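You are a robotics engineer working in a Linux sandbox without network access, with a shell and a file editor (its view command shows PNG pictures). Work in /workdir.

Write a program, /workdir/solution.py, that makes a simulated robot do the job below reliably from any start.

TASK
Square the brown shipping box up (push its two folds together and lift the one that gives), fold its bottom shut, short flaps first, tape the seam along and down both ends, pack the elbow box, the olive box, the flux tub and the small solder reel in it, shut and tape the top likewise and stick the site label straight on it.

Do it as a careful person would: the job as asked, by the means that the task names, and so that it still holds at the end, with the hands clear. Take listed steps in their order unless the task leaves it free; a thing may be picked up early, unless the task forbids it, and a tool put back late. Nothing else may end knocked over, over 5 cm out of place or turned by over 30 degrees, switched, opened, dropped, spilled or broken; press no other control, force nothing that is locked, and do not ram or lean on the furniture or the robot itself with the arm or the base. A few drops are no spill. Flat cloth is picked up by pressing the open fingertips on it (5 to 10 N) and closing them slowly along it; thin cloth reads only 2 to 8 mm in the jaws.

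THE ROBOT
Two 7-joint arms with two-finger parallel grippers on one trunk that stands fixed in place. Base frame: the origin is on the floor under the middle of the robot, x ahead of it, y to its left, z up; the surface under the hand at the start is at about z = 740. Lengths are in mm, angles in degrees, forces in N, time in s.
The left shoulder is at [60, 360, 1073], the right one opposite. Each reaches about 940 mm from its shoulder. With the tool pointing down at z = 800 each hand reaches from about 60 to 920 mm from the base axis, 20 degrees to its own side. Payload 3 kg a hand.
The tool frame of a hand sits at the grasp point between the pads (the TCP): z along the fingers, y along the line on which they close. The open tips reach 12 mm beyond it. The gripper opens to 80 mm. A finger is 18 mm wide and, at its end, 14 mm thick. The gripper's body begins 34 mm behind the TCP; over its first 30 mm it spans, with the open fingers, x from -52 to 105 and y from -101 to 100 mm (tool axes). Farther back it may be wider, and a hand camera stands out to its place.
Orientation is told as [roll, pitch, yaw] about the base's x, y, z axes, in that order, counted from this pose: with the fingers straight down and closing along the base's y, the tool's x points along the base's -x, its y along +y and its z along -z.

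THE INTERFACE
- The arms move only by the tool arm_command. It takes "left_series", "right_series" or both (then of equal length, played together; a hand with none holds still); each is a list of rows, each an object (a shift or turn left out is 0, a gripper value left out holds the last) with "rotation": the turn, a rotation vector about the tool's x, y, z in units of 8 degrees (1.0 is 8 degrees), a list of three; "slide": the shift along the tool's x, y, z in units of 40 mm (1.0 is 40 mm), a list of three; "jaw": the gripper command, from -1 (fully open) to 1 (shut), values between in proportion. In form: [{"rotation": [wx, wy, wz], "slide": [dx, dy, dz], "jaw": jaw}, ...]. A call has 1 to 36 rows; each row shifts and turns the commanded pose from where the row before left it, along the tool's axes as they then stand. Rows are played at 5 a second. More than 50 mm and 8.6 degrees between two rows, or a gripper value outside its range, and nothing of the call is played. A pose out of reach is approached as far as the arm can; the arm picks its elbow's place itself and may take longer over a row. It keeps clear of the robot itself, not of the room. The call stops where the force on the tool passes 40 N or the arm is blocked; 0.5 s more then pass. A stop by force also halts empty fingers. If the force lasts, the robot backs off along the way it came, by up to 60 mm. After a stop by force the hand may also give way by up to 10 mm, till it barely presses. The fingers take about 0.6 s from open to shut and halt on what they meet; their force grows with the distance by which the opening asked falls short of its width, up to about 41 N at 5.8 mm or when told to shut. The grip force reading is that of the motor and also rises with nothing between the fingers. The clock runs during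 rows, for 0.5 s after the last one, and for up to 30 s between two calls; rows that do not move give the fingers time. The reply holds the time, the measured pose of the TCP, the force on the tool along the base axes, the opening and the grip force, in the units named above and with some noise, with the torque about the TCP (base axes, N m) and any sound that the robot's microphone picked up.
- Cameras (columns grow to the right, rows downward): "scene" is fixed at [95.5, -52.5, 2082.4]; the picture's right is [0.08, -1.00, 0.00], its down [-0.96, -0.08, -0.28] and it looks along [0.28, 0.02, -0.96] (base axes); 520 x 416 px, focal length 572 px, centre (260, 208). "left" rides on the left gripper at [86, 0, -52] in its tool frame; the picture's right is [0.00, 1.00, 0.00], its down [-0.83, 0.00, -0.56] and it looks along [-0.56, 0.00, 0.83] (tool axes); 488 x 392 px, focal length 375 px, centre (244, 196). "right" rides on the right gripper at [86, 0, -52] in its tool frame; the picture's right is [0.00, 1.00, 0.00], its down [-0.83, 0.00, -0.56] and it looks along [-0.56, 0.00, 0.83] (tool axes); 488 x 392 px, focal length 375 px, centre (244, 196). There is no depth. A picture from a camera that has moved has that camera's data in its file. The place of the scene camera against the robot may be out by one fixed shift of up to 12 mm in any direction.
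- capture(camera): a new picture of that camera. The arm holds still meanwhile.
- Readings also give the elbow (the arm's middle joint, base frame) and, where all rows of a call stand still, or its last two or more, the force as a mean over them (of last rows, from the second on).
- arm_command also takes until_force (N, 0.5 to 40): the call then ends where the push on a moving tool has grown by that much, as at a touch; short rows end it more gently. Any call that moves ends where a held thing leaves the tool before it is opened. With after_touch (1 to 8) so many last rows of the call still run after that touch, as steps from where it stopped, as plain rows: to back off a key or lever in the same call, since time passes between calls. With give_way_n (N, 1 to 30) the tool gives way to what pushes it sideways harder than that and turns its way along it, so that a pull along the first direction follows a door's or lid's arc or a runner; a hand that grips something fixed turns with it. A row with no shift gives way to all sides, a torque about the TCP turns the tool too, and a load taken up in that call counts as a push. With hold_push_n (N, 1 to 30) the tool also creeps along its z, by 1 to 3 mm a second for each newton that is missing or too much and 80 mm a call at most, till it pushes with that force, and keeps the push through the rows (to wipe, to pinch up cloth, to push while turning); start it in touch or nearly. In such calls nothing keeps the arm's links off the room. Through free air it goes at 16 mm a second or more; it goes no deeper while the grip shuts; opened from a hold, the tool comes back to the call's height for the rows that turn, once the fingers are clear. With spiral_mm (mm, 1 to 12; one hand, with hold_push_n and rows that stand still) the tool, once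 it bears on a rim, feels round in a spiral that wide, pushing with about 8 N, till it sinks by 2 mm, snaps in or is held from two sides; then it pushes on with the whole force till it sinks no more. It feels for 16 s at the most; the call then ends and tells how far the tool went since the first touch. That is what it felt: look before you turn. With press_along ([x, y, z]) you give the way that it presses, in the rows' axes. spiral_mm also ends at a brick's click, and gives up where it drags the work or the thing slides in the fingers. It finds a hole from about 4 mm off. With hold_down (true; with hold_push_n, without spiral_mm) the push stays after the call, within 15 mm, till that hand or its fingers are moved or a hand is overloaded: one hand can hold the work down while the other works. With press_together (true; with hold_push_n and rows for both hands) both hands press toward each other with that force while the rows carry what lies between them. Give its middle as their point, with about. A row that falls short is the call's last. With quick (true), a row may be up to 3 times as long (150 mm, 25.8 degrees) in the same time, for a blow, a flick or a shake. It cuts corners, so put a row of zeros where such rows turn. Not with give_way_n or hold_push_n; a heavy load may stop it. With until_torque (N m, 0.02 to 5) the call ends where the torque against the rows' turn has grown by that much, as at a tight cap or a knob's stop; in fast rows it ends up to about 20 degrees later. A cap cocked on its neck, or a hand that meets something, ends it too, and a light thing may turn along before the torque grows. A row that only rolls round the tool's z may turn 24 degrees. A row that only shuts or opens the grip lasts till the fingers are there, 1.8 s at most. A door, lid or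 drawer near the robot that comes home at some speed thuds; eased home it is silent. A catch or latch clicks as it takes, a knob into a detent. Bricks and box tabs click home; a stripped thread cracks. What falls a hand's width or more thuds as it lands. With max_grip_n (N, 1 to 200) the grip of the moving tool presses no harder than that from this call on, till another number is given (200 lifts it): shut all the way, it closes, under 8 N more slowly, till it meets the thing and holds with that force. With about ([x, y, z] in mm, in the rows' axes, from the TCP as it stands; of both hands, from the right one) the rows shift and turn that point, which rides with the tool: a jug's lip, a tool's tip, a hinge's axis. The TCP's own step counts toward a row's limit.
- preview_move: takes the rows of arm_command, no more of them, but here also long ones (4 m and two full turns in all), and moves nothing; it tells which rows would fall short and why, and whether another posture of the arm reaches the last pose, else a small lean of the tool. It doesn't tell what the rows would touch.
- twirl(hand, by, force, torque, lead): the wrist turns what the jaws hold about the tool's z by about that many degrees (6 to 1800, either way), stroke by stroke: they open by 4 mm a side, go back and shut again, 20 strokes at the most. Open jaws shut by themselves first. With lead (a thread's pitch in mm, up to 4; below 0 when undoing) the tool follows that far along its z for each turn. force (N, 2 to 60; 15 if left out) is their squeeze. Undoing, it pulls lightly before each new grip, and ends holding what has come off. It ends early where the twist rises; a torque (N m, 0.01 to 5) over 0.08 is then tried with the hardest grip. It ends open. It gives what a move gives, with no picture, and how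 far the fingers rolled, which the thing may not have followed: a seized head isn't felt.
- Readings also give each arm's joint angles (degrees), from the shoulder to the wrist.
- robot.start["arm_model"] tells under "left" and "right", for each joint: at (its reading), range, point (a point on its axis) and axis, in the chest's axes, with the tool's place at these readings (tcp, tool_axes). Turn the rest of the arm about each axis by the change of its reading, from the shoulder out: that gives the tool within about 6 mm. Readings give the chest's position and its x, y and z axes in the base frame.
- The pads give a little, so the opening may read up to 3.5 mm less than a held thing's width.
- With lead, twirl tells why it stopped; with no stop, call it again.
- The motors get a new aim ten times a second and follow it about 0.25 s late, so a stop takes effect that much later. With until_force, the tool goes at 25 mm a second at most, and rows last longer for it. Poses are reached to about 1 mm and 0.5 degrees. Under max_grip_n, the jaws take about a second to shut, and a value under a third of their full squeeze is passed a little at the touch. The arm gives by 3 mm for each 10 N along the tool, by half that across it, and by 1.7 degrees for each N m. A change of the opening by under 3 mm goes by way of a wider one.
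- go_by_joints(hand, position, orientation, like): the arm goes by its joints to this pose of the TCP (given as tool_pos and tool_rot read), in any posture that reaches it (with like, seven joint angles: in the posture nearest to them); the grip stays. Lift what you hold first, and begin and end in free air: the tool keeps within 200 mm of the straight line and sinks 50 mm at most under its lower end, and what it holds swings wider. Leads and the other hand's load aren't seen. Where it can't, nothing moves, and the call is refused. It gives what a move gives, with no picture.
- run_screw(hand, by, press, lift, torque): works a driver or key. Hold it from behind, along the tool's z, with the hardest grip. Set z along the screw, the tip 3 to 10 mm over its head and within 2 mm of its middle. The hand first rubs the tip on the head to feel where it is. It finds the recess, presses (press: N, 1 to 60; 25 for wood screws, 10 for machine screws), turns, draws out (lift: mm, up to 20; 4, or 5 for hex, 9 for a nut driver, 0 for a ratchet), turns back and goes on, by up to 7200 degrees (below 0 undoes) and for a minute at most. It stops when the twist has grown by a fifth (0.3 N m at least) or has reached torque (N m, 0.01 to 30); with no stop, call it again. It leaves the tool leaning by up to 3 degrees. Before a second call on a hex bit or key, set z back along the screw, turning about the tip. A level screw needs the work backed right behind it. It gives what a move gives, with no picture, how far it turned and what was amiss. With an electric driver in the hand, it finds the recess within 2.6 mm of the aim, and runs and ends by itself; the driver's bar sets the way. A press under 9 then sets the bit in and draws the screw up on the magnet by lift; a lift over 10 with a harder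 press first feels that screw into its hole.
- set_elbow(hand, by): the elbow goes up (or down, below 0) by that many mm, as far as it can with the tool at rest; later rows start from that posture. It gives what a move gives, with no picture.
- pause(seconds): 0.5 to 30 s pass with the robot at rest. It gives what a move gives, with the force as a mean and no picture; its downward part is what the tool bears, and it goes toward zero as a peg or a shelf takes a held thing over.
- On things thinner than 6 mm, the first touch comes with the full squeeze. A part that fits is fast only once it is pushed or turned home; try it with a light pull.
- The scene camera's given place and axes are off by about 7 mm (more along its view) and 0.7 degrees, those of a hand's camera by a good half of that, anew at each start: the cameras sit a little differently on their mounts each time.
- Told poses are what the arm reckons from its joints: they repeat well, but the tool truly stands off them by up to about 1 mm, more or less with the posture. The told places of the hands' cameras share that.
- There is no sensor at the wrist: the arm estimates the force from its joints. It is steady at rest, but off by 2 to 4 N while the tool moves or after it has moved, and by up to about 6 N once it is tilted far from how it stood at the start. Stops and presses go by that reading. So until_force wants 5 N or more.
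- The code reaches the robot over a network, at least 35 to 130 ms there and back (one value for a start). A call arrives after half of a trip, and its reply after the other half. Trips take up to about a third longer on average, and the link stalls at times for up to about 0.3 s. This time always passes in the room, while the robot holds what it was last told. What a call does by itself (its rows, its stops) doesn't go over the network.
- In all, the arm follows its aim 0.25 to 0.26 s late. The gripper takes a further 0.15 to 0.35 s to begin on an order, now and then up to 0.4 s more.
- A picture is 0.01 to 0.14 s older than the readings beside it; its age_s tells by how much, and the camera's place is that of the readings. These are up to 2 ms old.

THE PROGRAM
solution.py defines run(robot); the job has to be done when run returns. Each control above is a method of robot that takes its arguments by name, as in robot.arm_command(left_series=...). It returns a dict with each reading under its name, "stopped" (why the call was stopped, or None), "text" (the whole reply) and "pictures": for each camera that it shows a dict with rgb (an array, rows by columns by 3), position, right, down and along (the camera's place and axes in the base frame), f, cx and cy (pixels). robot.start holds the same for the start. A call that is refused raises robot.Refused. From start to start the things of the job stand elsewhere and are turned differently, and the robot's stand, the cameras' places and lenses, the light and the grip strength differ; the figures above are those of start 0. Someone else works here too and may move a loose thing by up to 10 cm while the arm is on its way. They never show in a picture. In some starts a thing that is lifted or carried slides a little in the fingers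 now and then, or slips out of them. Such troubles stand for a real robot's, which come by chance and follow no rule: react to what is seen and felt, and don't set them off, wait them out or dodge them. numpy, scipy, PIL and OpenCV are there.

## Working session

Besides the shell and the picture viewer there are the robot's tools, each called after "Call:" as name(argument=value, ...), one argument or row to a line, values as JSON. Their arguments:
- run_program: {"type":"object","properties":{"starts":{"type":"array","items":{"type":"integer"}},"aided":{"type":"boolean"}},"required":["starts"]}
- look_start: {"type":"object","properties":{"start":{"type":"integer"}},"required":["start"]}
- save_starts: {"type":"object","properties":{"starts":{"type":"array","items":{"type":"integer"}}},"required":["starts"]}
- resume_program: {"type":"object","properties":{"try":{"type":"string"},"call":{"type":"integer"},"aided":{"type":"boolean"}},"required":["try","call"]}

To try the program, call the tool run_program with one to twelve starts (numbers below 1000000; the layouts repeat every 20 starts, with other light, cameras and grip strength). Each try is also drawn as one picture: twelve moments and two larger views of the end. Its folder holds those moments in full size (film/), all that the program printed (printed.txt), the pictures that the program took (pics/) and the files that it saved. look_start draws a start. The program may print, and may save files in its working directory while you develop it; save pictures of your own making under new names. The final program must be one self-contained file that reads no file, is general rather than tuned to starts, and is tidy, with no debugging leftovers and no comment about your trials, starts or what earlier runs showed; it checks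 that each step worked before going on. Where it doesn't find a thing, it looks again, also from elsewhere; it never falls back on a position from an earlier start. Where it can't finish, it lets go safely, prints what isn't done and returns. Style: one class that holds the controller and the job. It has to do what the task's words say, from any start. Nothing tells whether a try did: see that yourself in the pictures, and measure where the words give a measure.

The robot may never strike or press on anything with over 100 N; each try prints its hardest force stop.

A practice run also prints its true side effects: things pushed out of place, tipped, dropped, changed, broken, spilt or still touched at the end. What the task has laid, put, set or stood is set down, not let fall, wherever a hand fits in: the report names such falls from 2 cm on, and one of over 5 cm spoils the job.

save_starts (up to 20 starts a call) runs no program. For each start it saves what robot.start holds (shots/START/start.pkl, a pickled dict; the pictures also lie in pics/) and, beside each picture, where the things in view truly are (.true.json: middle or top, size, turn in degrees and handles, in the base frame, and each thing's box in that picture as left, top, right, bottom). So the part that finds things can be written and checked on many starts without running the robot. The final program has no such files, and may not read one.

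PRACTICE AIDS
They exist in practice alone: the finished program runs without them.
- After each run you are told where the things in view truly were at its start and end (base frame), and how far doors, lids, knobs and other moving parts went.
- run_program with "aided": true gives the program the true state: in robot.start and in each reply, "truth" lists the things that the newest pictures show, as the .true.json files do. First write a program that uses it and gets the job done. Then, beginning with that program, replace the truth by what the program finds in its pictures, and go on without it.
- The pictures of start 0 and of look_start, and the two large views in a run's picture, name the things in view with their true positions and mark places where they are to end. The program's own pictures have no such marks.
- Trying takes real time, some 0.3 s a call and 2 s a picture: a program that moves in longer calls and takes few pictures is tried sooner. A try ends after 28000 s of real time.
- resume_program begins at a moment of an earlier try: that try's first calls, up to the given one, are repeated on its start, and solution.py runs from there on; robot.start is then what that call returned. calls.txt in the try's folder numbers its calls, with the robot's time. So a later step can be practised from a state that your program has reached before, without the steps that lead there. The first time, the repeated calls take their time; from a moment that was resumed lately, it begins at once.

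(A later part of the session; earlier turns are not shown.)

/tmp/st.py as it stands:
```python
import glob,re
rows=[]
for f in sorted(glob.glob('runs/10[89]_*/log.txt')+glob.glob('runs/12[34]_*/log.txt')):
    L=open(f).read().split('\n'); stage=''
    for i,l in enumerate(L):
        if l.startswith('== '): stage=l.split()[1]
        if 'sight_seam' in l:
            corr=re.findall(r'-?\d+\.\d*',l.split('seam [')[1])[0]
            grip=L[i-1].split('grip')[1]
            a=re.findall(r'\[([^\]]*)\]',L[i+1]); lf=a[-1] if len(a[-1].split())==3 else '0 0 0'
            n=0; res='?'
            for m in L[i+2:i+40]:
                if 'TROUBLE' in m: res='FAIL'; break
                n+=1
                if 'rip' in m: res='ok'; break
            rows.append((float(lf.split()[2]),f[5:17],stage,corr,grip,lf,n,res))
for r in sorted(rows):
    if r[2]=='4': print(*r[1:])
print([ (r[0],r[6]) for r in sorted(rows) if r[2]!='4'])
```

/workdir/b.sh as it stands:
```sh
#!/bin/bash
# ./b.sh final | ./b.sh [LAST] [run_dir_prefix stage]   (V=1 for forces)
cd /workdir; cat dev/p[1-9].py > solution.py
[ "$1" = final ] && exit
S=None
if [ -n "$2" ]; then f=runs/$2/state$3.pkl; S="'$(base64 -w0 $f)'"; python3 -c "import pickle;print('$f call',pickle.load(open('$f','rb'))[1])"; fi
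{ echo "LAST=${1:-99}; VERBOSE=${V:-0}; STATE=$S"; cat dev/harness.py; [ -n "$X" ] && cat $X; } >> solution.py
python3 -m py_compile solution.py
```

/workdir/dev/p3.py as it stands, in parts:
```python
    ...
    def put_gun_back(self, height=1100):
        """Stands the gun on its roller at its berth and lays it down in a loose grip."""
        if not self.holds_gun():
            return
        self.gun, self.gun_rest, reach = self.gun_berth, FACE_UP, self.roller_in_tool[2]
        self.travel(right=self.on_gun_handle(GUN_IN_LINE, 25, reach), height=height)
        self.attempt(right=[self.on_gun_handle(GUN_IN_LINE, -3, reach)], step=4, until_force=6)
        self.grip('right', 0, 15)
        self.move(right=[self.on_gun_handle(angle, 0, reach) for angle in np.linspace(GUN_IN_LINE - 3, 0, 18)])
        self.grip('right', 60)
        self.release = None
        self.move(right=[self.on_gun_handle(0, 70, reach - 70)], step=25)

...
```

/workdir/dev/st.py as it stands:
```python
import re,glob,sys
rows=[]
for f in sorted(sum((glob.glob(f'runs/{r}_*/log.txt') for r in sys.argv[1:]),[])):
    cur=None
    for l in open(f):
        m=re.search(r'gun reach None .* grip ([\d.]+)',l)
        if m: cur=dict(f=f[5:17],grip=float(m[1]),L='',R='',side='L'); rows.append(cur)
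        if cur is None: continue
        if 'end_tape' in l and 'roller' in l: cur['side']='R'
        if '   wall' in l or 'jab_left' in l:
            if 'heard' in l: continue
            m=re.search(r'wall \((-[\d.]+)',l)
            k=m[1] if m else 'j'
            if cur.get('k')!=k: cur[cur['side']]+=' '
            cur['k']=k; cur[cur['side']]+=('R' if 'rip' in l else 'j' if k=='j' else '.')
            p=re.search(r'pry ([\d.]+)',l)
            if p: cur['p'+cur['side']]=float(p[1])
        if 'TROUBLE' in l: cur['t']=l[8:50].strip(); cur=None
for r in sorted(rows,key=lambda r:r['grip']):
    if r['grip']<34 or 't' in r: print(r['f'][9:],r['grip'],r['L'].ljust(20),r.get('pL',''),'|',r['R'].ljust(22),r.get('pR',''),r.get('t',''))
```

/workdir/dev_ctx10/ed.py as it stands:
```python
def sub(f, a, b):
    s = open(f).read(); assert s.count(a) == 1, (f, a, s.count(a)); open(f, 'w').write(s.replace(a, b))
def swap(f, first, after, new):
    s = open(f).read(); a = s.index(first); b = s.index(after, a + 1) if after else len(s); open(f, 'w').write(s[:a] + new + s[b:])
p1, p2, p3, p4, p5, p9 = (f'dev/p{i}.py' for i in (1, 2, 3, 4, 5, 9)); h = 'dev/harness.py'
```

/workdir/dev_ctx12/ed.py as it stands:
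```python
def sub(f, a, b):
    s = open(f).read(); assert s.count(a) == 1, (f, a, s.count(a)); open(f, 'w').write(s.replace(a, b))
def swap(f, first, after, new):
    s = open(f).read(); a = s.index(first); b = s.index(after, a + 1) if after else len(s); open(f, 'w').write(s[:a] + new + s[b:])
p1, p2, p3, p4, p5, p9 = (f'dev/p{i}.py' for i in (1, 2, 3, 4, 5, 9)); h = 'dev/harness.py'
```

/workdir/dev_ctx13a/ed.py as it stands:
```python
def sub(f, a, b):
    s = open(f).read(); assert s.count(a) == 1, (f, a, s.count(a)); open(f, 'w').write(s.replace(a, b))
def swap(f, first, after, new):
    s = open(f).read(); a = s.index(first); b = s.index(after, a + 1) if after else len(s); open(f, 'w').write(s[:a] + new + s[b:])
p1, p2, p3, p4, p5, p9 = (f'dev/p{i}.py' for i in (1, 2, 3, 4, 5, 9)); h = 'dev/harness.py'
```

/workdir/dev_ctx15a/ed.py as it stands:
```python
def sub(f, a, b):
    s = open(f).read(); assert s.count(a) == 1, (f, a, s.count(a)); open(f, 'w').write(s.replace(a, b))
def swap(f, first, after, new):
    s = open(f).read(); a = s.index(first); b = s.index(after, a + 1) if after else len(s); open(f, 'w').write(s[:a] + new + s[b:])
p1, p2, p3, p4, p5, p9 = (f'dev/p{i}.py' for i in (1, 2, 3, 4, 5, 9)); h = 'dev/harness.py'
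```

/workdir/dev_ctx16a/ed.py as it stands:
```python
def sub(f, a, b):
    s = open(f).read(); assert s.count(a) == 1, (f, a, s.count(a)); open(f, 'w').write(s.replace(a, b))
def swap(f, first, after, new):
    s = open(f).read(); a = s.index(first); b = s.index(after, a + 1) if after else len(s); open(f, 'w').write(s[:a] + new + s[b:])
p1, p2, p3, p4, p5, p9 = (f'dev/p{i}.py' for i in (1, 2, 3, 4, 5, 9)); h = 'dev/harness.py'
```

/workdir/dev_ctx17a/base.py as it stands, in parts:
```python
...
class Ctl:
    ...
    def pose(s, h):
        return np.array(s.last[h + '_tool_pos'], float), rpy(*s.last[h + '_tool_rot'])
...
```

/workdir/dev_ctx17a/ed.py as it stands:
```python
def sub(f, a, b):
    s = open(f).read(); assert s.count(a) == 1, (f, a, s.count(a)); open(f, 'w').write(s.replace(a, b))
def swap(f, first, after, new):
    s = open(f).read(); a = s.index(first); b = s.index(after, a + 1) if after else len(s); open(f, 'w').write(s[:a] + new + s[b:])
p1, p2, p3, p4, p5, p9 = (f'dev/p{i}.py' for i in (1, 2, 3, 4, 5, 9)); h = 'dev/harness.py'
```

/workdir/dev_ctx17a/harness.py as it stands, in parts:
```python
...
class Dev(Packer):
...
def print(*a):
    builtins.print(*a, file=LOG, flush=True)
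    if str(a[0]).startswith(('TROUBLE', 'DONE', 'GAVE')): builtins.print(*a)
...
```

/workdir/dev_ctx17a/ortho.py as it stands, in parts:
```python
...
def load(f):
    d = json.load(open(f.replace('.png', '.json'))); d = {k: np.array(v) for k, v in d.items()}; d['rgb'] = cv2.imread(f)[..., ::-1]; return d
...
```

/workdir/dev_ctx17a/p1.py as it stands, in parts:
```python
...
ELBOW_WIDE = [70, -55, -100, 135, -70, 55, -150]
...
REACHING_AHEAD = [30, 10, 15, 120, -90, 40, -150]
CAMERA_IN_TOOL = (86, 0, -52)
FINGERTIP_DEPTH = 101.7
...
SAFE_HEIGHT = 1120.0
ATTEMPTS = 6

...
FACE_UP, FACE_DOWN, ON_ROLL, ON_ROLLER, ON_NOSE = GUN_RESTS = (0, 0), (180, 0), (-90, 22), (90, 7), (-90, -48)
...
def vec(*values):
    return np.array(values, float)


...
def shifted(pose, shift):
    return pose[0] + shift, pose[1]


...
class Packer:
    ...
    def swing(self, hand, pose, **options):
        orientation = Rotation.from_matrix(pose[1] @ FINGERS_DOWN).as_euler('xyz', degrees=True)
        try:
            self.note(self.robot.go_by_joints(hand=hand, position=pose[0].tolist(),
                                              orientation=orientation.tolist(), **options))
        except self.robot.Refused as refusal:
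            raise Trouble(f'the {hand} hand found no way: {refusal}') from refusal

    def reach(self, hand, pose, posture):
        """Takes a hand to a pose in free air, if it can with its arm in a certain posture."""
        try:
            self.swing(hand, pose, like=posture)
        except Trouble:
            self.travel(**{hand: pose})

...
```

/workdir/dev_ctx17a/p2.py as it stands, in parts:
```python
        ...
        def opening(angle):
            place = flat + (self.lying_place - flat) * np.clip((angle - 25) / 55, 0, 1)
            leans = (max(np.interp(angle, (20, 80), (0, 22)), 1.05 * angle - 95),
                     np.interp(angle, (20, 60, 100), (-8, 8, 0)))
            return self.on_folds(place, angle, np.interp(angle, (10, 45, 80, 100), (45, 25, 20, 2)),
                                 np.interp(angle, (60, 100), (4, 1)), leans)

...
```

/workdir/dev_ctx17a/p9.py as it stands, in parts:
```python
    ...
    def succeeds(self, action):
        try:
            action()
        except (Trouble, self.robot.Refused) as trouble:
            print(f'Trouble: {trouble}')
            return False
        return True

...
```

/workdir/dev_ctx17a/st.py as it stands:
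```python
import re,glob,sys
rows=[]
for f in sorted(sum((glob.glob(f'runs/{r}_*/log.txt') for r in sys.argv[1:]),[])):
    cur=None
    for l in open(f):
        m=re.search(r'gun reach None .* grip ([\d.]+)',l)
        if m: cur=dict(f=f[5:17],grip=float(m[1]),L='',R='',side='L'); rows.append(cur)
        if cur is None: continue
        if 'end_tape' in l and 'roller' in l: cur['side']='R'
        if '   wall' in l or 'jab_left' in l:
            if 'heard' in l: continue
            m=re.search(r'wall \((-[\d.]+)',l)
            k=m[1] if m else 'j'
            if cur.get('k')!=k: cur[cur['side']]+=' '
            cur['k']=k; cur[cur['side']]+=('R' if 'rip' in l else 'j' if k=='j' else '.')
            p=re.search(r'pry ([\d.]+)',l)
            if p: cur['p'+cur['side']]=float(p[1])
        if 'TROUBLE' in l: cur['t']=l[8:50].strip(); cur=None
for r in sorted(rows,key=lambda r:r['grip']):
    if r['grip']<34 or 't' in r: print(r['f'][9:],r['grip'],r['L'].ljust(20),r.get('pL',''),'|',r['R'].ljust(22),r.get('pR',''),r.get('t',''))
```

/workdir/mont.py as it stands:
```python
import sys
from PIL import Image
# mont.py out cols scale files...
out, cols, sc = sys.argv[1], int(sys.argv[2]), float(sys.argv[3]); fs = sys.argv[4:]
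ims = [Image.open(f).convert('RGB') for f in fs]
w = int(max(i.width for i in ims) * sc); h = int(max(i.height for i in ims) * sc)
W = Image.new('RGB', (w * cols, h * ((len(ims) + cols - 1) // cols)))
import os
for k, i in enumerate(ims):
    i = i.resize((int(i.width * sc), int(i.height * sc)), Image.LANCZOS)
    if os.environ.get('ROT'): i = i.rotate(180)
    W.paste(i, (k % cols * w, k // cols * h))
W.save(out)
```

Call:
resume_program(
  try="runs/147_start221",
  call=144,
)

```text
start 221: the program ran to its end; ended at 319 s after 0 calls; force stops 0; side effects: order gun is still touched; picture: runs/148_start221/film.png
truly, at the start (base frame, mm): brown shipping box middle [571.0, -206.0, 742.0], turned -87.0 degrees; elbow box middle [623.0, 253.0, 764.0], turned -83.0 degrees; brown shipping box inside top [527.0, -209.0, 828.0], turned -87.0 degrees; olive box middle [545.0, 146.0, 760.0], turned -83.0 degrees; flux tub middle [635.0, 154.0, 764.0], turned -83.0 degrees; small solder reel middle [533.0, 248.0, 759.0], turned -83.0 degrees; site label middle [762.0, 26.0, 815.0], turned -84.0 degrees; brown shipping box left bottom flap middle [479.0, -176.0, 749.0], turned to 0.0 degrees (shut 90.0, open 0.0); brown shipping box front bottom flap middle [477.0, -212.0, 742.0], turned to 0.0 degrees (shut 90.0, open 0.0); brown shipping box left wall middle [569.0, -171.0, 749.0], turned to 2.0 degrees (shut 90.0, open 0.0); order tray middle [583.0, 203.0, 746.0], turned -83.0 degrees; brown shipping box left top flap middle [659.0, -166.0, 749.0], turned to 0.0 degrees (shut 90.0, open 0.0); brown shipping box front top flap middle [665.0, -201.0, 742.0], turned to 0.0 degrees (shut 90.0, open 0.0); brown shipping box back bottom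 flap middle [487.0, -381.0, 752.0], turned to 0.0 degrees (shut 90.0, open 0.0); brown shipping box back wall middle [581.0, -376.0, 752.0], turned to 178.0 degrees (shut 90.0, open 0.0); label feeder middle [788.0, 29.0, 777.0], turned -84.0 degrees
truly, at the end (base frame, mm): brown shipping box middle [432.0, -151.0, 876.0], turned -95.0 degrees; elbow box middle [623.0, 253.0, 764.0], turned -83.0 degrees; brown shipping box inside top [518.0, -159.0, 921.0], turned -95.0 degrees; olive box middle [545.0, 146.0, 760.0], turned -83.0 degrees; flux tub middle [635.0, 154.0, 764.0], turned -83.0 degrees; small solder reel middle [533.0, 248.0, 759.0], turned -83.0 degrees; site label middle [762.0, 26.0, 815.0], turned -84.0 degrees; red tape gun middle [634.0, -544.0, 1048.0], turned 14.0 degrees; brown shipping box left bottom flap middle [527.0, -79.0, 923.0], turned to 90.5 degrees (shut 90.0, open 0.0); brown shipping box front bottom flap middle [475.0, -155.0, 927.0], turned to 90.3 degrees (shut 90.0, open 0.0); brown shipping box left wall middle [530.0, -36.0, 876.0], turned to 91.4 degrees (shut 90.0, open 0.0); brown shipping box back bottom flap middle [562.0, -159.0, 927.0], turned to 90.2 degrees (shut 90.0, open 0.0); brown shipping box right bottom flap middle [510.0, -235.0, 922.0], turned to 91.2 degrees (shut 90.0, open 0.0); brown shipping box left top flap middle [530.0, -36.0, 787.0], turned to 0.0 degrees (shut 90.0, open 0.0); brown shipping box front top flap middle [433.0, -151.0, 783.0], turned to 2.0 degrees (shut 90.0, open 0.0); brown shipping box back wall middle [605.0, -163.0, 876.0], turned to 88.6 degrees (shut 90.0, open 0.0)
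truly, parts that move: brown shipping box left bottom flap turns from 90 (shut) to 0 (open) degrees: 0 at the start, 0 to 147.1 on the way, 90.5 at the end; brown shipping box front bottom flap turns from 90 (shut) to 0 (open) degrees: 0 at the start, 0 to 90.3 on the way, 90.3 at the end; brown shipping box left wall turns from 90 (shut) to 0 (open) degrees: 2 at the start, 2 to 130.8 on the way, 91.4 at the end; brown shipping box left top flap turns from 90 (shut) to 0 (open) degrees: 0 at the start, 0 to 0 on the way, 0 at the end; brown shipping box front top flap turns from 90 (shut) to 0 (open) degrees: 0 at the start, 0 to 4 on the way, 2 at the end; brown shipping box back bottom flap turns from 90 (shut) to 0 (open) degrees: 0 at the start, 0 to 90.3 on the way, 90.2 at the end; brown shipping box back wall turns from 90 (shut) to 0 (open) degrees: 178 at the start, 49.2 to 178 on the way, 88.6 at the end; brown shipping box back top flap turns from 90 (shut) to 0 (open) degrees: 0 at the start, -0.9 to 1.1 on the way, 0.9 at the end
DONE [137.2, 4.3, -161.2, 112.1, 13.1, 59.0, -209.0] [118.1, -377.1, 1393.9] [606.4, -568.2, 1174.6] [-3.8, 16.3, 179.1] 27.4 ['right hand out of reach, approached as far as the arm can: row 2 (row 2: joint 3, 7 at its end (1 is at the shoulder); short by 9.0 mm and 1.0 degrees)'] [418.3, -23.8, 1023.1] [82.8, -8.4, -38.9, 139.7, 34.6, 32.3, -78.6]
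```

View /workdir/v/m.png

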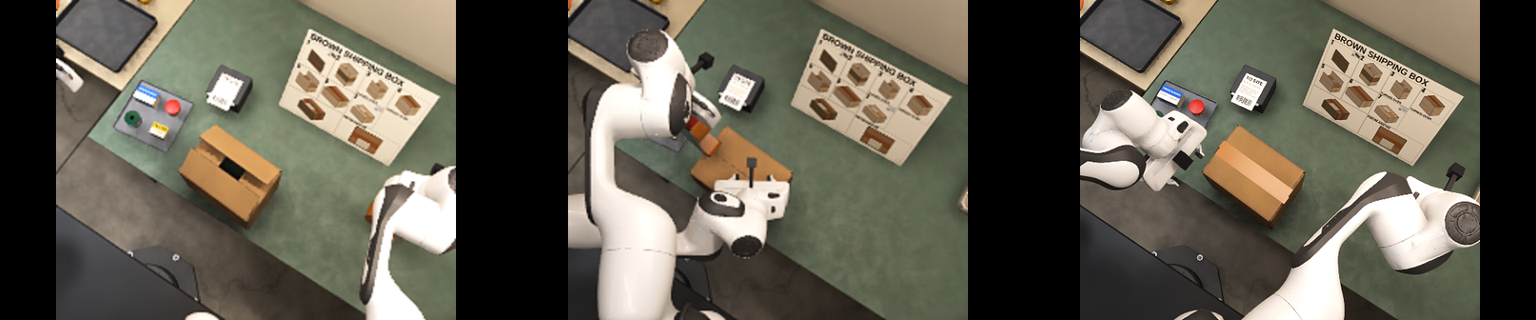

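```bash
cd /workdir; V=2 ./b.sh 4
```

```text
(no output)
```

Call:
run_program(
  starts=[221,218],
)

```text
start 221: the program ran to its end; ended at 373 s after 164 calls; force stops 0; side effects: none; picture: runs/149_start221/film.png
truly, at the start (base frame, mm): brown shipping box middle [571.0, -206.0, 742.0], turned -87.0 degrees; elbow box middle [623.0, 253.0, 764.0], turned -83.0 degrees; brown shipping box inside top [527.0, -209.0, 828.0], turned -87.0 degrees; olive box middle [545.0, 146.0, 760.0], turned -83.0 degrees; flux tub middle [635.0, 154.0, 764.0], turned -83.0 degrees; small solder reel middle [533.0, 248.0, 759.0], turned -83.0 degrees; site label middle [762.0, 26.0, 815.0], turned -84.0 degrees; brown shipping box left bottom flap middle [479.0, -176.0, 749.0], turned to 0.0 degrees (shut 90.0, open 0.0); brown shipping box front bottom flap middle [477.0, -212.0, 742.0], turned to 0.0 degrees (shut 90.0, open 0.0); brown shipping box left wall middle [569.0, -171.0, 749.0], turned to 2.0 degrees (shut 90.0, open 0.0); order tray middle [583.0, 203.0, 746.0], turned -83.0 degrees; brown shipping box left top flap middle [659.0, -166.0, 749.0], turned to 0.0 degrees (shut 90.0, open 0.0); brown shipping box front top flap middle [665.0, -201.0, 742.0], turned to 0.0 degrees (shut 90.0, open 0.0); brown shipping box back bottom flap middle [487.0, -381.0, 752.0], turned to 0.0 degrees (shut 90.0, open 0.0); brown shipping box back wall middle [581.0, -376.0, 752.0], turned to 178.0 degrees (shut 90.0, open 0.0); label feeder middle [788.0, 29.0, 777.0], turned -84.0 degrees
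truly, at the end (base frame, mm): brown shipping box middle [433.0, -155.0, 876.0], turned -93.0 degrees; elbow box middle [623.0, 253.0, 764.0], turned -83.0 degrees; brown shipping box inside top [519.0, -160.0, 921.0], turned -93.0 degrees; olive box middle [545.0, 146.0, 760.0], turned -83.0 degrees; flux tub middle [635.0, 154.0, 764.0], turned -83.0 degrees; small solder reel middle [533.0, 248.0, 759.0], turned -83.0 degrees; site label middle [762.0, 26.0, 815.0], turned -84.0 degrees; brown shipping box right bottom flap middle [514.0, -237.0, 923.0], turned to 90.2 degrees (shut 90.0, open 0.0); brown shipping box right wall middle [513.0, -281.0, 876.0], turned to 90.7 degrees (shut 90.0, open 0.0); brown shipping box front bottom flap middle [476.0, -158.0, 927.0], turned to 90.3 degrees (shut 90.0, open 0.0); brown shipping box back bottom flap middle [563.0, -160.0, 927.0], turned to 90.1 degrees (shut 90.0, open 0.0); brown shipping box right top flap middle [512.0, -281.0, 787.0], turned to -0.0 degrees (shut 90.0, open 0.0); order tray middle [583.0, 203.0, 746.0], turned -83.0 degrees; red tape gun middle [603.0, -630.0, 769.0], turned 5.0 degrees; brown shipping box left wall middle [526.0, -37.0, 876.0], turned to 90.7 degrees (shut 90.0, open 0.0); brown shipping box left bottom flap middle [524.0, -80.0, 923.0], turned to 90.1 degrees (shut 90.0, open 0.0)
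truly, parts that move: brown shipping box left bottom flap turns from 90 (shut) to 0 (open) degrees: 0 at the start, 0 to 147.9 on the way, 90.1 at the end; brown shipping box front bottom flap turns from 90 (shut) to 0 (open) degrees: 0 at the start, 0 to 90.3 on the way, 90.3 at the end; brown shipping box left wall turns from 90 (shut) to 0 (open) degrees: 2 at the start, 2 to 131.4 on the way, 90.7 at the end; brown shipping box left top flap turns from 90 (shut) to 0 (open) degrees: 0 at the start, 0 to 0 on the way, 0 at the end; brown shipping box front top flap turns from 90 (shut) to 0 (open) degrees: 0 at the start, 0 to 3.8 on the way, 1.8 at the end; brown shipping box back bottom flap turns from 90 (shut) to 0 (open) degrees: 0 at the start, 0 to 90.3 on the way, 90.1 at the end; brown shipping box back wall turns from 90 (shut) to 0 (open) degrees: 178 at the start, 48.6 to 178 on the way, 89.3 at the end; brown shipping box right bottom flap turns from 90 (shut) to 0 (open) degrees: -0 at the start, -0 to 148.7 on the way, 90.2 at the end
DONE

start 218: the program ran to its end; ended at 379 s after 152 calls; force stops 0; side effects: none; picture: runs/149_start218/film.png
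truly, at the start (base frame, mm): brown shipping box middle [519.0, -36.0, 742.0], turned -75.0 degrees; elbow box middle [500.0, 262.0, 764.0], turned -157.0 degrees; brown shipping box inside top [475.0, -47.0, 828.0], turned -75.0 degrees; olive box middle [376.0, 308.0, 760.0], turned -157.0 degrees; flux tub middle [407.0, 224.0, 764.0], turned -157.0 degrees; small solder reel middle [470.0, 347.0, 759.0], turned -157.0 degrees; site label middle [671.0, 218.0, 815.0], turned -86.0 degrees; order tray middle [441.0, 287.0, 746.0], turned -157.0 degrees; brown shipping box left bottom flap middle [423.0, -25.0, 749.0], turned to 0.0 degrees (shut 90.0, open 0.0); brown shipping box front bottom flap middle [428.0, -60.0, 742.0], turned to 0.0 degrees (shut 90.0, open 0.0); brown shipping box left wall middle [510.0, -2.0, 749.0], turned to 2.0 degrees (shut 90.0, open 0.0); brown shipping box back bottom flap middle [470.0, -224.0, 752.0], turned to 0.0 degrees (shut 90.0, open 0.0); label feeder middle [697.0, 220.0, 777.0], turned -86.0 degrees; brown shipping box left top flap middle [597.0, 21.0, 749.0], turned to 0.0 degrees (shut 90.0, open 0.0); brown shipping box front top flap middle [609.0, -12.0, 742.0], turned to 0.0 degrees (shut 90.0, open 0.0); brown shipping box back wall middle [561.0, -200.0, 752.0], turned to 178.0 degrees (shut 90.0, open 0.0)
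truly, at the end (base frame, mm): brown shipping box middle [397.0, -152.0, 876.0], turned -94.0 degrees; elbow box middle [500.0, 262.0, 764.0], turned -157.0 degrees; brown shipping box inside top [483.0, -158.0, 921.0], turned -94.0 degrees; olive box middle [376.0, 308.0, 760.0], turned -157.0 degrees; flux tub middle [407.0, 224.0, 764.0], turned -157.0 degrees; small solder reel middle [470.0, 347.0, 759.0], turned -157.0 degrees; site label middle [671.0, 218.0, 815.0], turned -86.0 degrees; brown shipping box right bottom flap middle [477.0, -235.0, 922.0], turned to 91.2 degrees (shut 90.0, open 0.0); brown shipping box right wall middle [475.0, -278.0, 876.0], turned to 91.4 degrees (shut 90.0, open 0.0); order tray middle [441.0, 287.0, 746.0], turned -157.0 degrees; brown shipping box front bottom flap middle [440.0, -155.0, 927.0], turned to 90.3 degrees (shut 90.0, open 0.0); brown shipping box back bottom flap middle [527.0, -157.0, 927.0], turned to 90.2 degrees (shut 90.0, open 0.0); red tape gun middle [591.0, -461.0, 769.0], turned 6.0 degrees; brown shipping box right top flap middle [475.0, -278.0, 787.0], turned to -0.0 degrees (shut 90.0, open 0.0); brown shipping box left wall middle [492.0, -35.0, 876.0], turned to 91.4 degrees (shut 90.0, open 0.0); brown shipping box left bottom flap middle [490.0, -78.0, 923.0], turned to 90.4 degrees (shut 90.0, open 0.0)
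truly, parts that move: brown shipping box left bottom flap turns from 90 (shut) to 0 (open) degrees: 0 at the start, 0 to 147.8 on the way, 90.4 at the end; brown shipping box front bottom flap turns from 90 (shut) to 0 (open) degrees: 0 at the start, 0 to 90.3 on the way, 90.3 at the end; brown shipping box left wall turns from 90 (shut) to 0 (open) degrees: 2 at the start, 2 to 130.8 on the way, 91.4 at the end; brown shipping box back bottom flap turns from 90 (shut) to 0 (open) degrees: 0 at the start, 0 to 90.3 on the way, 90.2 at the end; brown shipping box left top flap turns from 90 (shut) to 0 (open) degrees: 0 at the start, 0 to 0 on the way, 0 at the end; brown shipping box front top flap turns from 90 (shut) to 0 (open) degrees: 0 at the start, 0 to 4 on the way, 2 at the end; brown shipping box back wall turns from 90 (shut) to 0 (open) degrees: 178 at the start, 49.2 to 178 on the way, 88.6 at the end; brown shipping box right bottom flap turns from 90 (shut) to 0 (open) degrees: -0 at the start, -0 to 150.5 on the way, 91.2 at the end
DONE
```

```bash
cd /workdir; cat > dev/jq.py <<'EOF'
import re, sys
t = open(sys.argv[1]).read(); t = t[t.index('== 4'):]
last = None
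for l in t.splitlines():
    b = re.findall(r'\[([-\d ]+)\]', l)
    if len(b) == 6:
        q = list(map(int, b[4].split()))
        if last is None or max(abs(x - y) for x, y in zip(q, last)) > 7: print(l.split(']')[0][1:], ' '.join(b[3].split()), '|', *q, '|', ' '.join(b[5].split())); last = q
EOF
python3 dev/jq.py runs/149_start221/log.txt | sed -n '4,26p'; grep -h 'LIMIT right' runs/14[0369]_*/log.txt | sed 's/^\[[0-9]* //; s/:[0-9]*\]//' | awk '{print $1}' | sort | uniq -c; python3 dev/st.py 149
```

```text
97 take_gun:1128 545 -653 839 | 83 -58 -110 118 -68 60 -176 | 105 -651 1214
99 tip_gun_up:1018 477 -660 769 | 78 -60 -118 126 -77 52 -173 | 68 -661 1199
101 tip_gun_up:1021 669 -643 1008 | 86 -59 -98 108 -63 51 -177 | 120 -641 1228
103 take_gun:1133 675 -642 1034 | 102 -54 -102 88 -53 82 -182 | 196 -602 1246
107 run_tape:1324 533 -478 1304 | 72 -39 -57 98 -34 100 -164 | 74 -535 1348
111 run_tape:1329 538 35 1236 | 98 21 -71 83 18 86 -148 | 118 -211 1358
116 start_tape:1275 528 34 1150 | 103 21 -72 96 15 75 -148 | 105 -209 1359
120 bear_on_wall:1235 527 0 1153 | 111 13 -78 103 10 72 -147 | 104 -248 1377
124 bear_on_wall:1235 526 -23 1172 | 120 7 -87 104 4 73 -144 | 109 -281 1386
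126 start_tape:1291 527 6 1227 | 108 13 -77 91 10 82 -146 | 109 -250 1376
127 start_tape:1293 525 -20 1222 | 119 4 -85 97 2 80 -142 | 116 -293 1388
134 tape_seam:1304 513 -257 1210 | 84 -50 -54 123 -31 77 -136 | 105 -579 1311
135 tape_seam:1306 510 -328 1206 | 78 -58 -55 124 -32 80 -142 | 77 -612 1280
139 end_tape:1312 494 -565 1000 | 64 -86 -96 117 -6 80 -187 | -4 -680 1087
143 end_tape:1318 500 -454 1108 | 61 -62 -72 132 -18 68 -169 | -1 -631 1244
145 run_tape:1344 499 -475 1213 | 59 -50 -58 119 -22 84 -165 | 9 -580 1309
148 travel:360 667 -644 1034 | 86 -50 -100 108 -52 47 -182 | 122 -616 1266
151 put_gun_back:1176 475 -658 772 | 82 -52 -123 127 -70 44 -176 | 92 -642 1235
153 put_gun_back:1179 544 -654 836 | 87 -51 -116 119 -62 53 -178 | 119 -633 1243
154 travel:360 467 -180 1209 | 45 -12 -19 108 -3 98 3 | 88 -369 1398
156 travel:360 452 -500 1149 | 26 -34 -37 133 -20 76 -2 | -28 -458 1372
159 travel:360 509 -362 1095 | 59 -34 -56 134 -18 66 -72 | 47 -515 1360
161 travel:360 451 -501 1150 | 26 -34 -38 132 -20 76 -2 | -28 -458 1372
      1 break_off_taping
      1 carry_gun
      1 end_tape
      2 lay_gun_flat
      1 peel_label
      1 put_gun_back
      1 run_tape
      1 square_up
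      2 start_tape
      4 travel
      3 withdraw
218 20.2  jRjR                 |  . R ...R              12.2 
221 27.1  .....R R R          7.5 |  R R R                 6.4 
```

```bash
cd /workdir; cat > dev/x.py <<'EOF'
def work(s):
    def q(): return vec(*s.readings['right_joint angles']).round(), s.pose('right')[0].round(), s.opening('right')
    try: s.swing('right', s.pose('right'), like=ELBOW_WIDE); print('DONE same', *q())
    except Trouble as e:
        print('DONE', e)
        for shift in ((-60, 0, 30), (-110, 80, 50)):
            try: s.swing('right', shifted(s.pose('right'), vec(*shift)), like=ELBOW_WIDE); print('DONE shifted', shift, *q()); break
            except Trouble as e: print('DONE', shift, e)
    s.gun_berth = vec(603, -630, 5); s.roller_in_tool = vec(-22, 32, 265)
    print('DONE', s.succeeds(s.put_gun_back), *q())
Dev.work = work
EOF
X=dev/x.py ./b.sh;  python3 dev/jq.py runs/149_start218/log.txt | grep 'run_tape\|start_tape\|bear\|seam\|jab' | head -9
```

```text
98 run_tape:1324 488 -470 1302 | 62 -46 -46 109 -36 97 -160 | 24 -555 1333
102 run_tape:1329 503 39 1232 | 94 5 -52 92 -1 79 -134 | 120 -277 1383
107 start_tape:1275 494 42 1145 | 93 6 -50 104 -4 70 -131 | 119 -273 1382
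111 start_tape:1291 491 14 1228 | 89 -2 -45 99 -8 78 -130 | 119 -316 1391
119 tape_seam:1304 470 -248 1210 | 73 -51 -45 132 -28 72 -134 | 53 -577 1317
120 tape_seam:1306 464 -320 1206 | 66 -59 -47 134 -29 75 -140 | 19 -605 1285
133 run_tape:1344 453 -469 1214 | 46 -54 -49 128 -20 80 -165 | -49 -564 1304
```

Call:
resume_program(
  try="runs/147_start221",
  call=144,
)

```text
start 221: the program ran to its end; ended at 338 s after 7 calls; force stops 0; side effects: none; picture: runs/150_start221/film.png
truly, at the start (base frame, mm): brown shipping box middle [571.0, -206.0, 742.0], turned -87.0 degrees; elbow box middle [623.0, 253.0, 764.0], turned -83.0 degrees; brown shipping box inside top [527.0, -209.0, 828.0], turned -87.0 degrees; olive box middle [545.0, 146.0, 760.0], turned -83.0 degrees; flux tub middle [635.0, 154.0, 764.0], turned -83.0 degrees; small solder reel middle [533.0, 248.0, 759.0], turned -83.0 degrees; site label middle [762.0, 26.0, 815.0], turned -84.0 degrees; brown shipping box left bottom flap middle [479.0, -176.0, 749.0], turned to 0.0 degrees (shut 90.0, open 0.0); brown shipping box front bottom flap middle [477.0, -212.0, 742.0], turned to 0.0 degrees (shut 90.0, open 0.0); brown shipping box left wall middle [569.0, -171.0, 749.0], turned to 2.0 degrees (shut 90.0, open 0.0); order tray middle [583.0, 203.0, 746.0], turned -83.0 degrees; brown shipping box left top flap middle [659.0, -166.0, 749.0], turned to 0.0 degrees (shut 90.0, open 0.0); brown shipping box front top flap middle [665.0, -201.0, 742.0], turned to 0.0 degrees (shut 90.0, open 0.0); brown shipping box back bottom flap middle [487.0, -381.0, 752.0], turned to 0.0 degrees (shut 90.0, open 0.0); brown shipping box back wall middle [581.0, -376.0,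 752.0], turned to 178.0 degrees (shut 90.0, open 0.0); label feeder middle [788.0, 29.0, 777.0], turned -84.0 degrees
truly, at the end (base frame, mm): brown shipping box middle [432.0, -151.0, 876.0], turned -95.0 degrees; elbow box middle [623.0, 253.0, 764.0], turned -83.0 degrees; brown shipping box inside top [518.0, -159.0, 921.0], turned -95.0 degrees; flux tub middle [635.0, 154.0, 764.0], turned -83.0 degrees; small solder reel middle [533.0, 248.0, 759.0], turned -83.0 degrees; site label middle [762.0, 26.0, 815.0], turned -84.0 degrees; red tape gun middle [608.0, -630.0, 769.0], turned 5.0 degrees; brown shipping box left bottom flap middle [527.0, -79.0, 923.0], turned to 90.5 degrees (shut 90.0, open 0.0); brown shipping box front bottom flap middle [475.0, -155.0, 927.0], turned to 90.3 degrees (shut 90.0, open 0.0); brown shipping box left wall middle [530.0, -36.0, 876.0], turned to 91.4 degrees (shut 90.0, open 0.0); brown shipping box back bottom flap middle [562.0, -159.0, 927.0], turned to 90.2 degrees (shut 90.0, open 0.0); brown shipping box right bottom flap middle [510.0, -235.0, 922.0], turned to 91.2 degrees (shut 90.0, open 0.0); brown shipping box front top flap middle [433.0, -151.0, 783.0], turned to 2.0 degrees (shut 90.0, open 0.0); brown shipping box right wall middle [507.0, -278.0, 876.0], turned to 91.4 degrees (shut 90.0, open 0.0); brown shipping box right top flap middle [507.0, -278.0, 787.0], turned to -0.0 degrees (shut 90.0, open 0.0); order tray middle [583.0, 203.0, 746.0], turned -83.0 degrees
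truly, parts that move: brown shipping box left bottom flap turns from 90 (shut) to 0 (open) degrees: 0 at the start, 0 to 90.5 on the way, 90.5 at the end; brown shipping box front bottom flap turns from 90 (shut) to 0 (open) degrees: 0 at the start, 0 to 90.3 on the way, 90.3 at the end; brown shipping box left wall turns from 90 (shut) to 0 (open) degrees: 2 at the start, 2 to 91.4 on the way, 91.4 at the end; brown shipping box left top flap turns from 90 (shut) to 0 (open) degrees: 0 at the start, 0 to 0 on the way, 0 at the end; brown shipping box front top flap turns from 90 (shut) to 0 (open) degrees: 0 at the start, 0 to 2 on the way, 2 at the end; brown shipping box back bottom flap turns from 90 (shut) to 0 (open) degrees: 0 at the start, 0 to 90.2 on the way, 90.2 at the end; brown shipping box back wall turns from 90 (shut) to 0 (open) degrees: 178 at the start, 88.6 to 178 on the way, 88.6 at the end; brown shipping box right bottom flap turns from 90 (shut) to 0 (open) degrees: 91.2 at the start, 91.2 to 91.2 on the way, 91.2 at the end
DONE same [  73.  -47.  -74.  110.  -44.   71. -172.] [ 606. -568. 1175.] 21.9
DONE True [  86.  -57. -112.  117.  -66.   58. -176.] [ 551. -651.  836.] 60.0
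```

```bash
cd /workdir; cat > /tmp/e.py <<'EOF'
exec(open('dev/ed.py').read())
sub(p3, '''        self.gun, self.gun_rest, reach = self.gun_berth, FACE_UP, self.roller_in_tool[2]
''', '''        joints = self.readings['right_joint angles']
        if joints[2] < WOUND_SHOULDER or joints[6] < WOUND_WRIST:
            self.reach('right', self.pose('right'), ELBOW_WIDE)
        self.gun, self.gun_rest, reach = self.gun_berth, FACE_UP, self.roller_in_tool[2]
''')
sub(p1, '''CAMERA_IN_TOOL = (86''', '''WOUND_SHOULDER, WOUND_WRIST = -145.0, -203.0
CAMERA_IN_TOOL = (86''')
EOF
python3 /tmp/e.py; F=""; for s in 211 212 213 214 215 216 217 218 219 220 222; do F="$F runs/147_start$s/pics/$(ls runs/147_start$s/pics | grep right.png | sort -n | tail -2 | head -1)"; done; python3 mont.py v/m.png 4 0.62 $F
```

```text
(no output)
```

View /workdir/v/m.png

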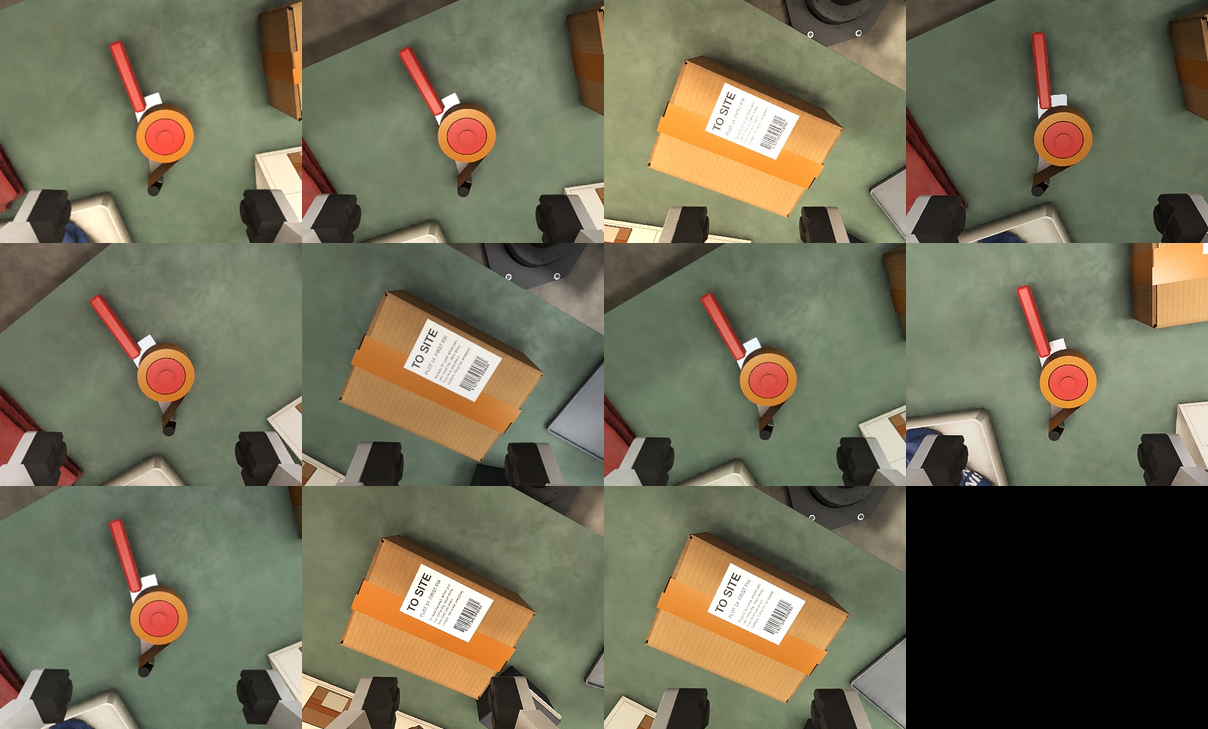

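```bash
cd /workdir; cat > dev/ends.py <<'EOF'
# lists the pictures of tape_holds (camera looking at an end wall) of a run
import json, glob, sys, numpy as np
for run in sys.argv[1:]:
    out = []
    for f in sorted(glob.glob(run + '/pics/*.json'), key=lambda f: int(f.split('/')[-1].split('_')[0])):
        if 'true' in f or 'scene' in f: continue
        c = json.load(open(f)); a = c.get('along') or c['camera']['along']
        if abs(a[1]) > 0.66 and abs(a[0]) < 0.25 and (a[1] < 0) == ('left' in f): out.append(f[:-4] + 'png')
    print(*out)
EOF
F=$(python3 dev/ends.py runs/147_start218); echo $F | sed 's/runs.147_start218.pics.//g'; python3 mont.py v/m.png 4 0.62 $F
```

```text
186_left.png 188_right.png 397_left.png 399_right.png 413_left.png 415_right.png 466_left.png 468_right.png 519_left.png 521_right.png 590_left.png 592_right.png 605_left.png 607_right.png 675_left.png 677_right.png
```

View /workdir/v/m.png

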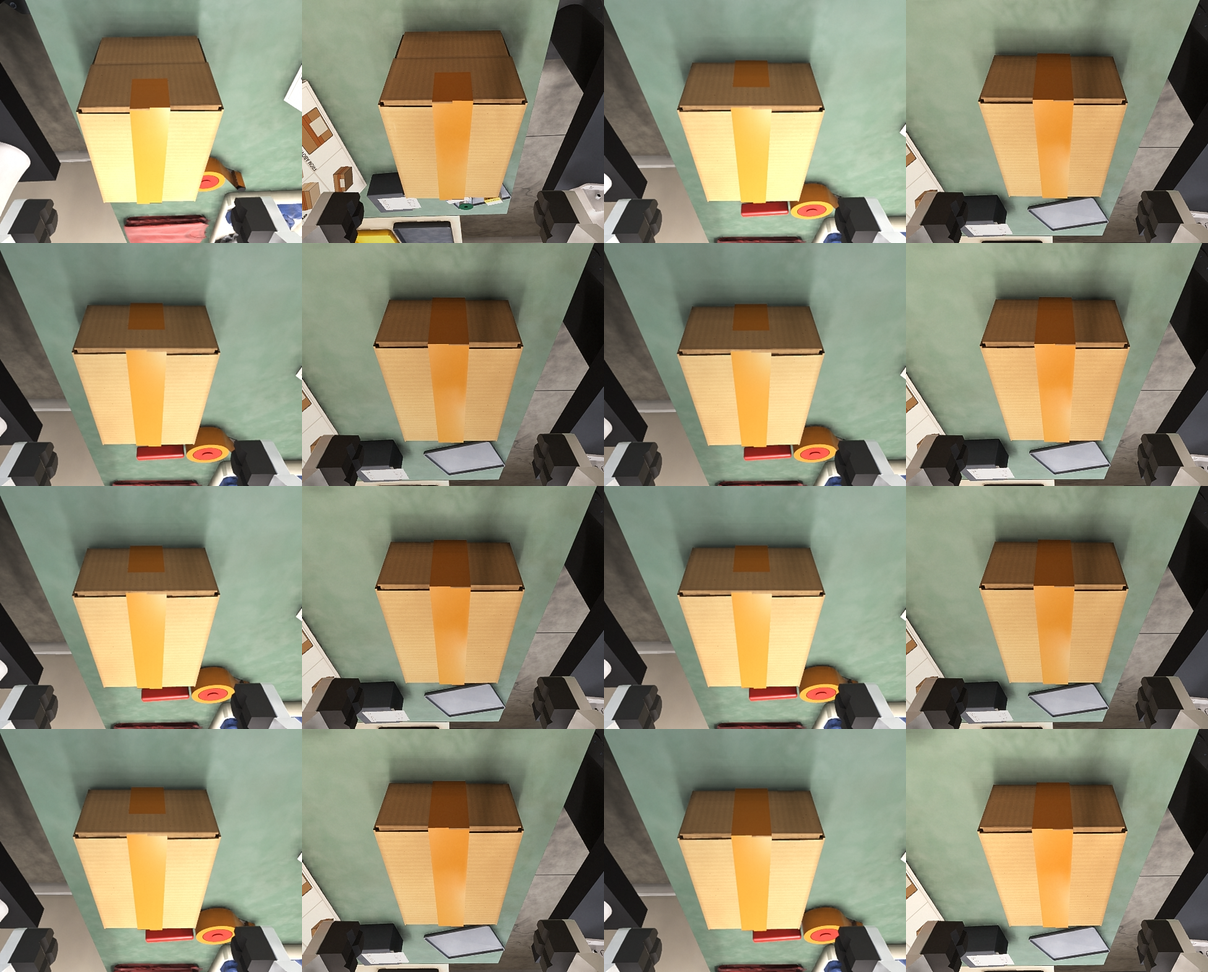

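```bash
cd /workdir; python3 dev/st.py 131 133 135 136 137 138 139 140 141 143 146 149 2>/dev/null | awk '$2 < 25 {print $1, $2, $3}' | sort -k2 -n | tr '\n' ';'; echo; grep -A8 'sight_seam' runs/143_start200/log.txt | grep -v '^--' | sed -n '10,15p;19,25p' | cut -c1-150; grep 'gun reach' runs/143_start200/log.txt | cut -c1-90
```

```text
218 20.2 jRjR;176 20.6 jRR;111 20.8 RR;176 20.8 RR;176 20.9 RR;111 21.0 RR;176 21.0 jRR;197 21.2 RR;200 22.0 RR;200 22.2 jRR;200 22.2 jjj;201 22.3 RjR;201 22.9 RjR;206 23.5 jRR;191 23.6 RjR;191 23.8 RR;206 23.9 RR;196 24.6 jRjjj;184 24.8 .......R;184 24.8 RjR;196 24.8 ................;198 24.9 ........R;
[291 sight_seam:1723] seam [-1.  0.  0.] true None [ 487.4 -179.1   -0.4]
[292 start_tape:1252] roller [-146.1  -45.     3. ] [-146.7  -45.     0.1] 22.1 [ 1.4  0.2 -4.7] [ 1.3  1.8 17.3] 
[293 jab_left_wall:1226] roller [-128.1  -45.     3. ] [-129.6  -44.9    1.2] 22.1 [ 4.   0.  -3.9] [ 1.8  0.  15.3] 
[294 jab_left_wall:1226] roller [-128.1  -45.     3. ] [-130.   -45.1    1. ] 22.1 [ 2.   0.3 -5.2] [ 1.8 -0.4 16.2] 
[295 jab_left_wall:1226] roller [-128.1  -45.     3. ] [-131.6  -45.     0.3] 22.1 [ 1.8  0.7 -6.1] [ 1.5 -1.6 14.8] 
TROUBLE [295] the tape does not stick tape_top:1402 tape:1390 run_tape:1311 start_tape:1260
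[336 sight_seam:1723] seam [-0.3  0.   1. ] true None [ 488.  -178.6    0.1]
[337 start_tape:1252] roller [-146.1  -45.     3. ] [-145.4  -45.1    1.7] 22.1 [ 2.  -0.3 -4.3] [ 3.2  1.3 16.2] 
[338 jab_left_wall:1226] roller [-128.1  -45.     3. ] [-129.2  -44.5    1.3] 22.1 [ 2.9 -0.5 -4.8] [ 0.7  3.  17.5] 
[339 jab_left_wall:1226] roller [-128.1  -45.     3. ] [-130.9  -45.     0.3] 22.1 [ 2.   1.1 -4.5] [-0.9  1.5 17.6] rip
[340 start_tape:1262] roller [-128.1  -10.     3. ] [-129.8   -9.4    0.5] 22.1 [ 2.1  1.1 -6.7] [-0.8  1.1 17.4] 
[341 jab_left_wall:1226] roller [-128.1  -10.     3. ] [-128.1  -10.1    0.8] 22.1 [ 1.7  2.  -4.6] [ 0.3 -1.  17.4] rip
[342 start_tape:1268] roller [-132.1   30. ] [-131.3   30.8    0.8] 22.1 [ 4.8  2.  -4.9] [-0.3  0.8 18.4] 
[91 sight_gun:1721] gun reach 266.6 [-27.4  32.5 263.3] grip 21.9
[100 sight_gun:1721] gun reach None [-26.   32.5 263.2] grip 22.0
[282 sight_gun:1721] gun reach 269.0 [-25.4  32.5 266. ] grip 22.1
[291 sight_gun:1721] gun reach None [-23.5  32.5 266.3] grip 22.2
[327 sight_gun:1721] gun reach 268.4 [-25.6  32.5 265.3] grip 21.8
[336 sight_gun:1721] gun reach None [-24.1  32.5 265.4] grip 22.2
```

```bash
cd /workdir; sed -i 's/^ATTEMPTS = 6/ATTEMPTS = 8/' dev/p1.py; ./b.sh final; python3 -m py_compile solution.py; rm -rf dev_ctx17b; cp -r dev dev_ctx17b; cp solution.py dev_ctx17b/solution_final.py; md5sum solution.py
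```

```text
e6c22600634eb0545a94a352eac07e19  solution.py
```

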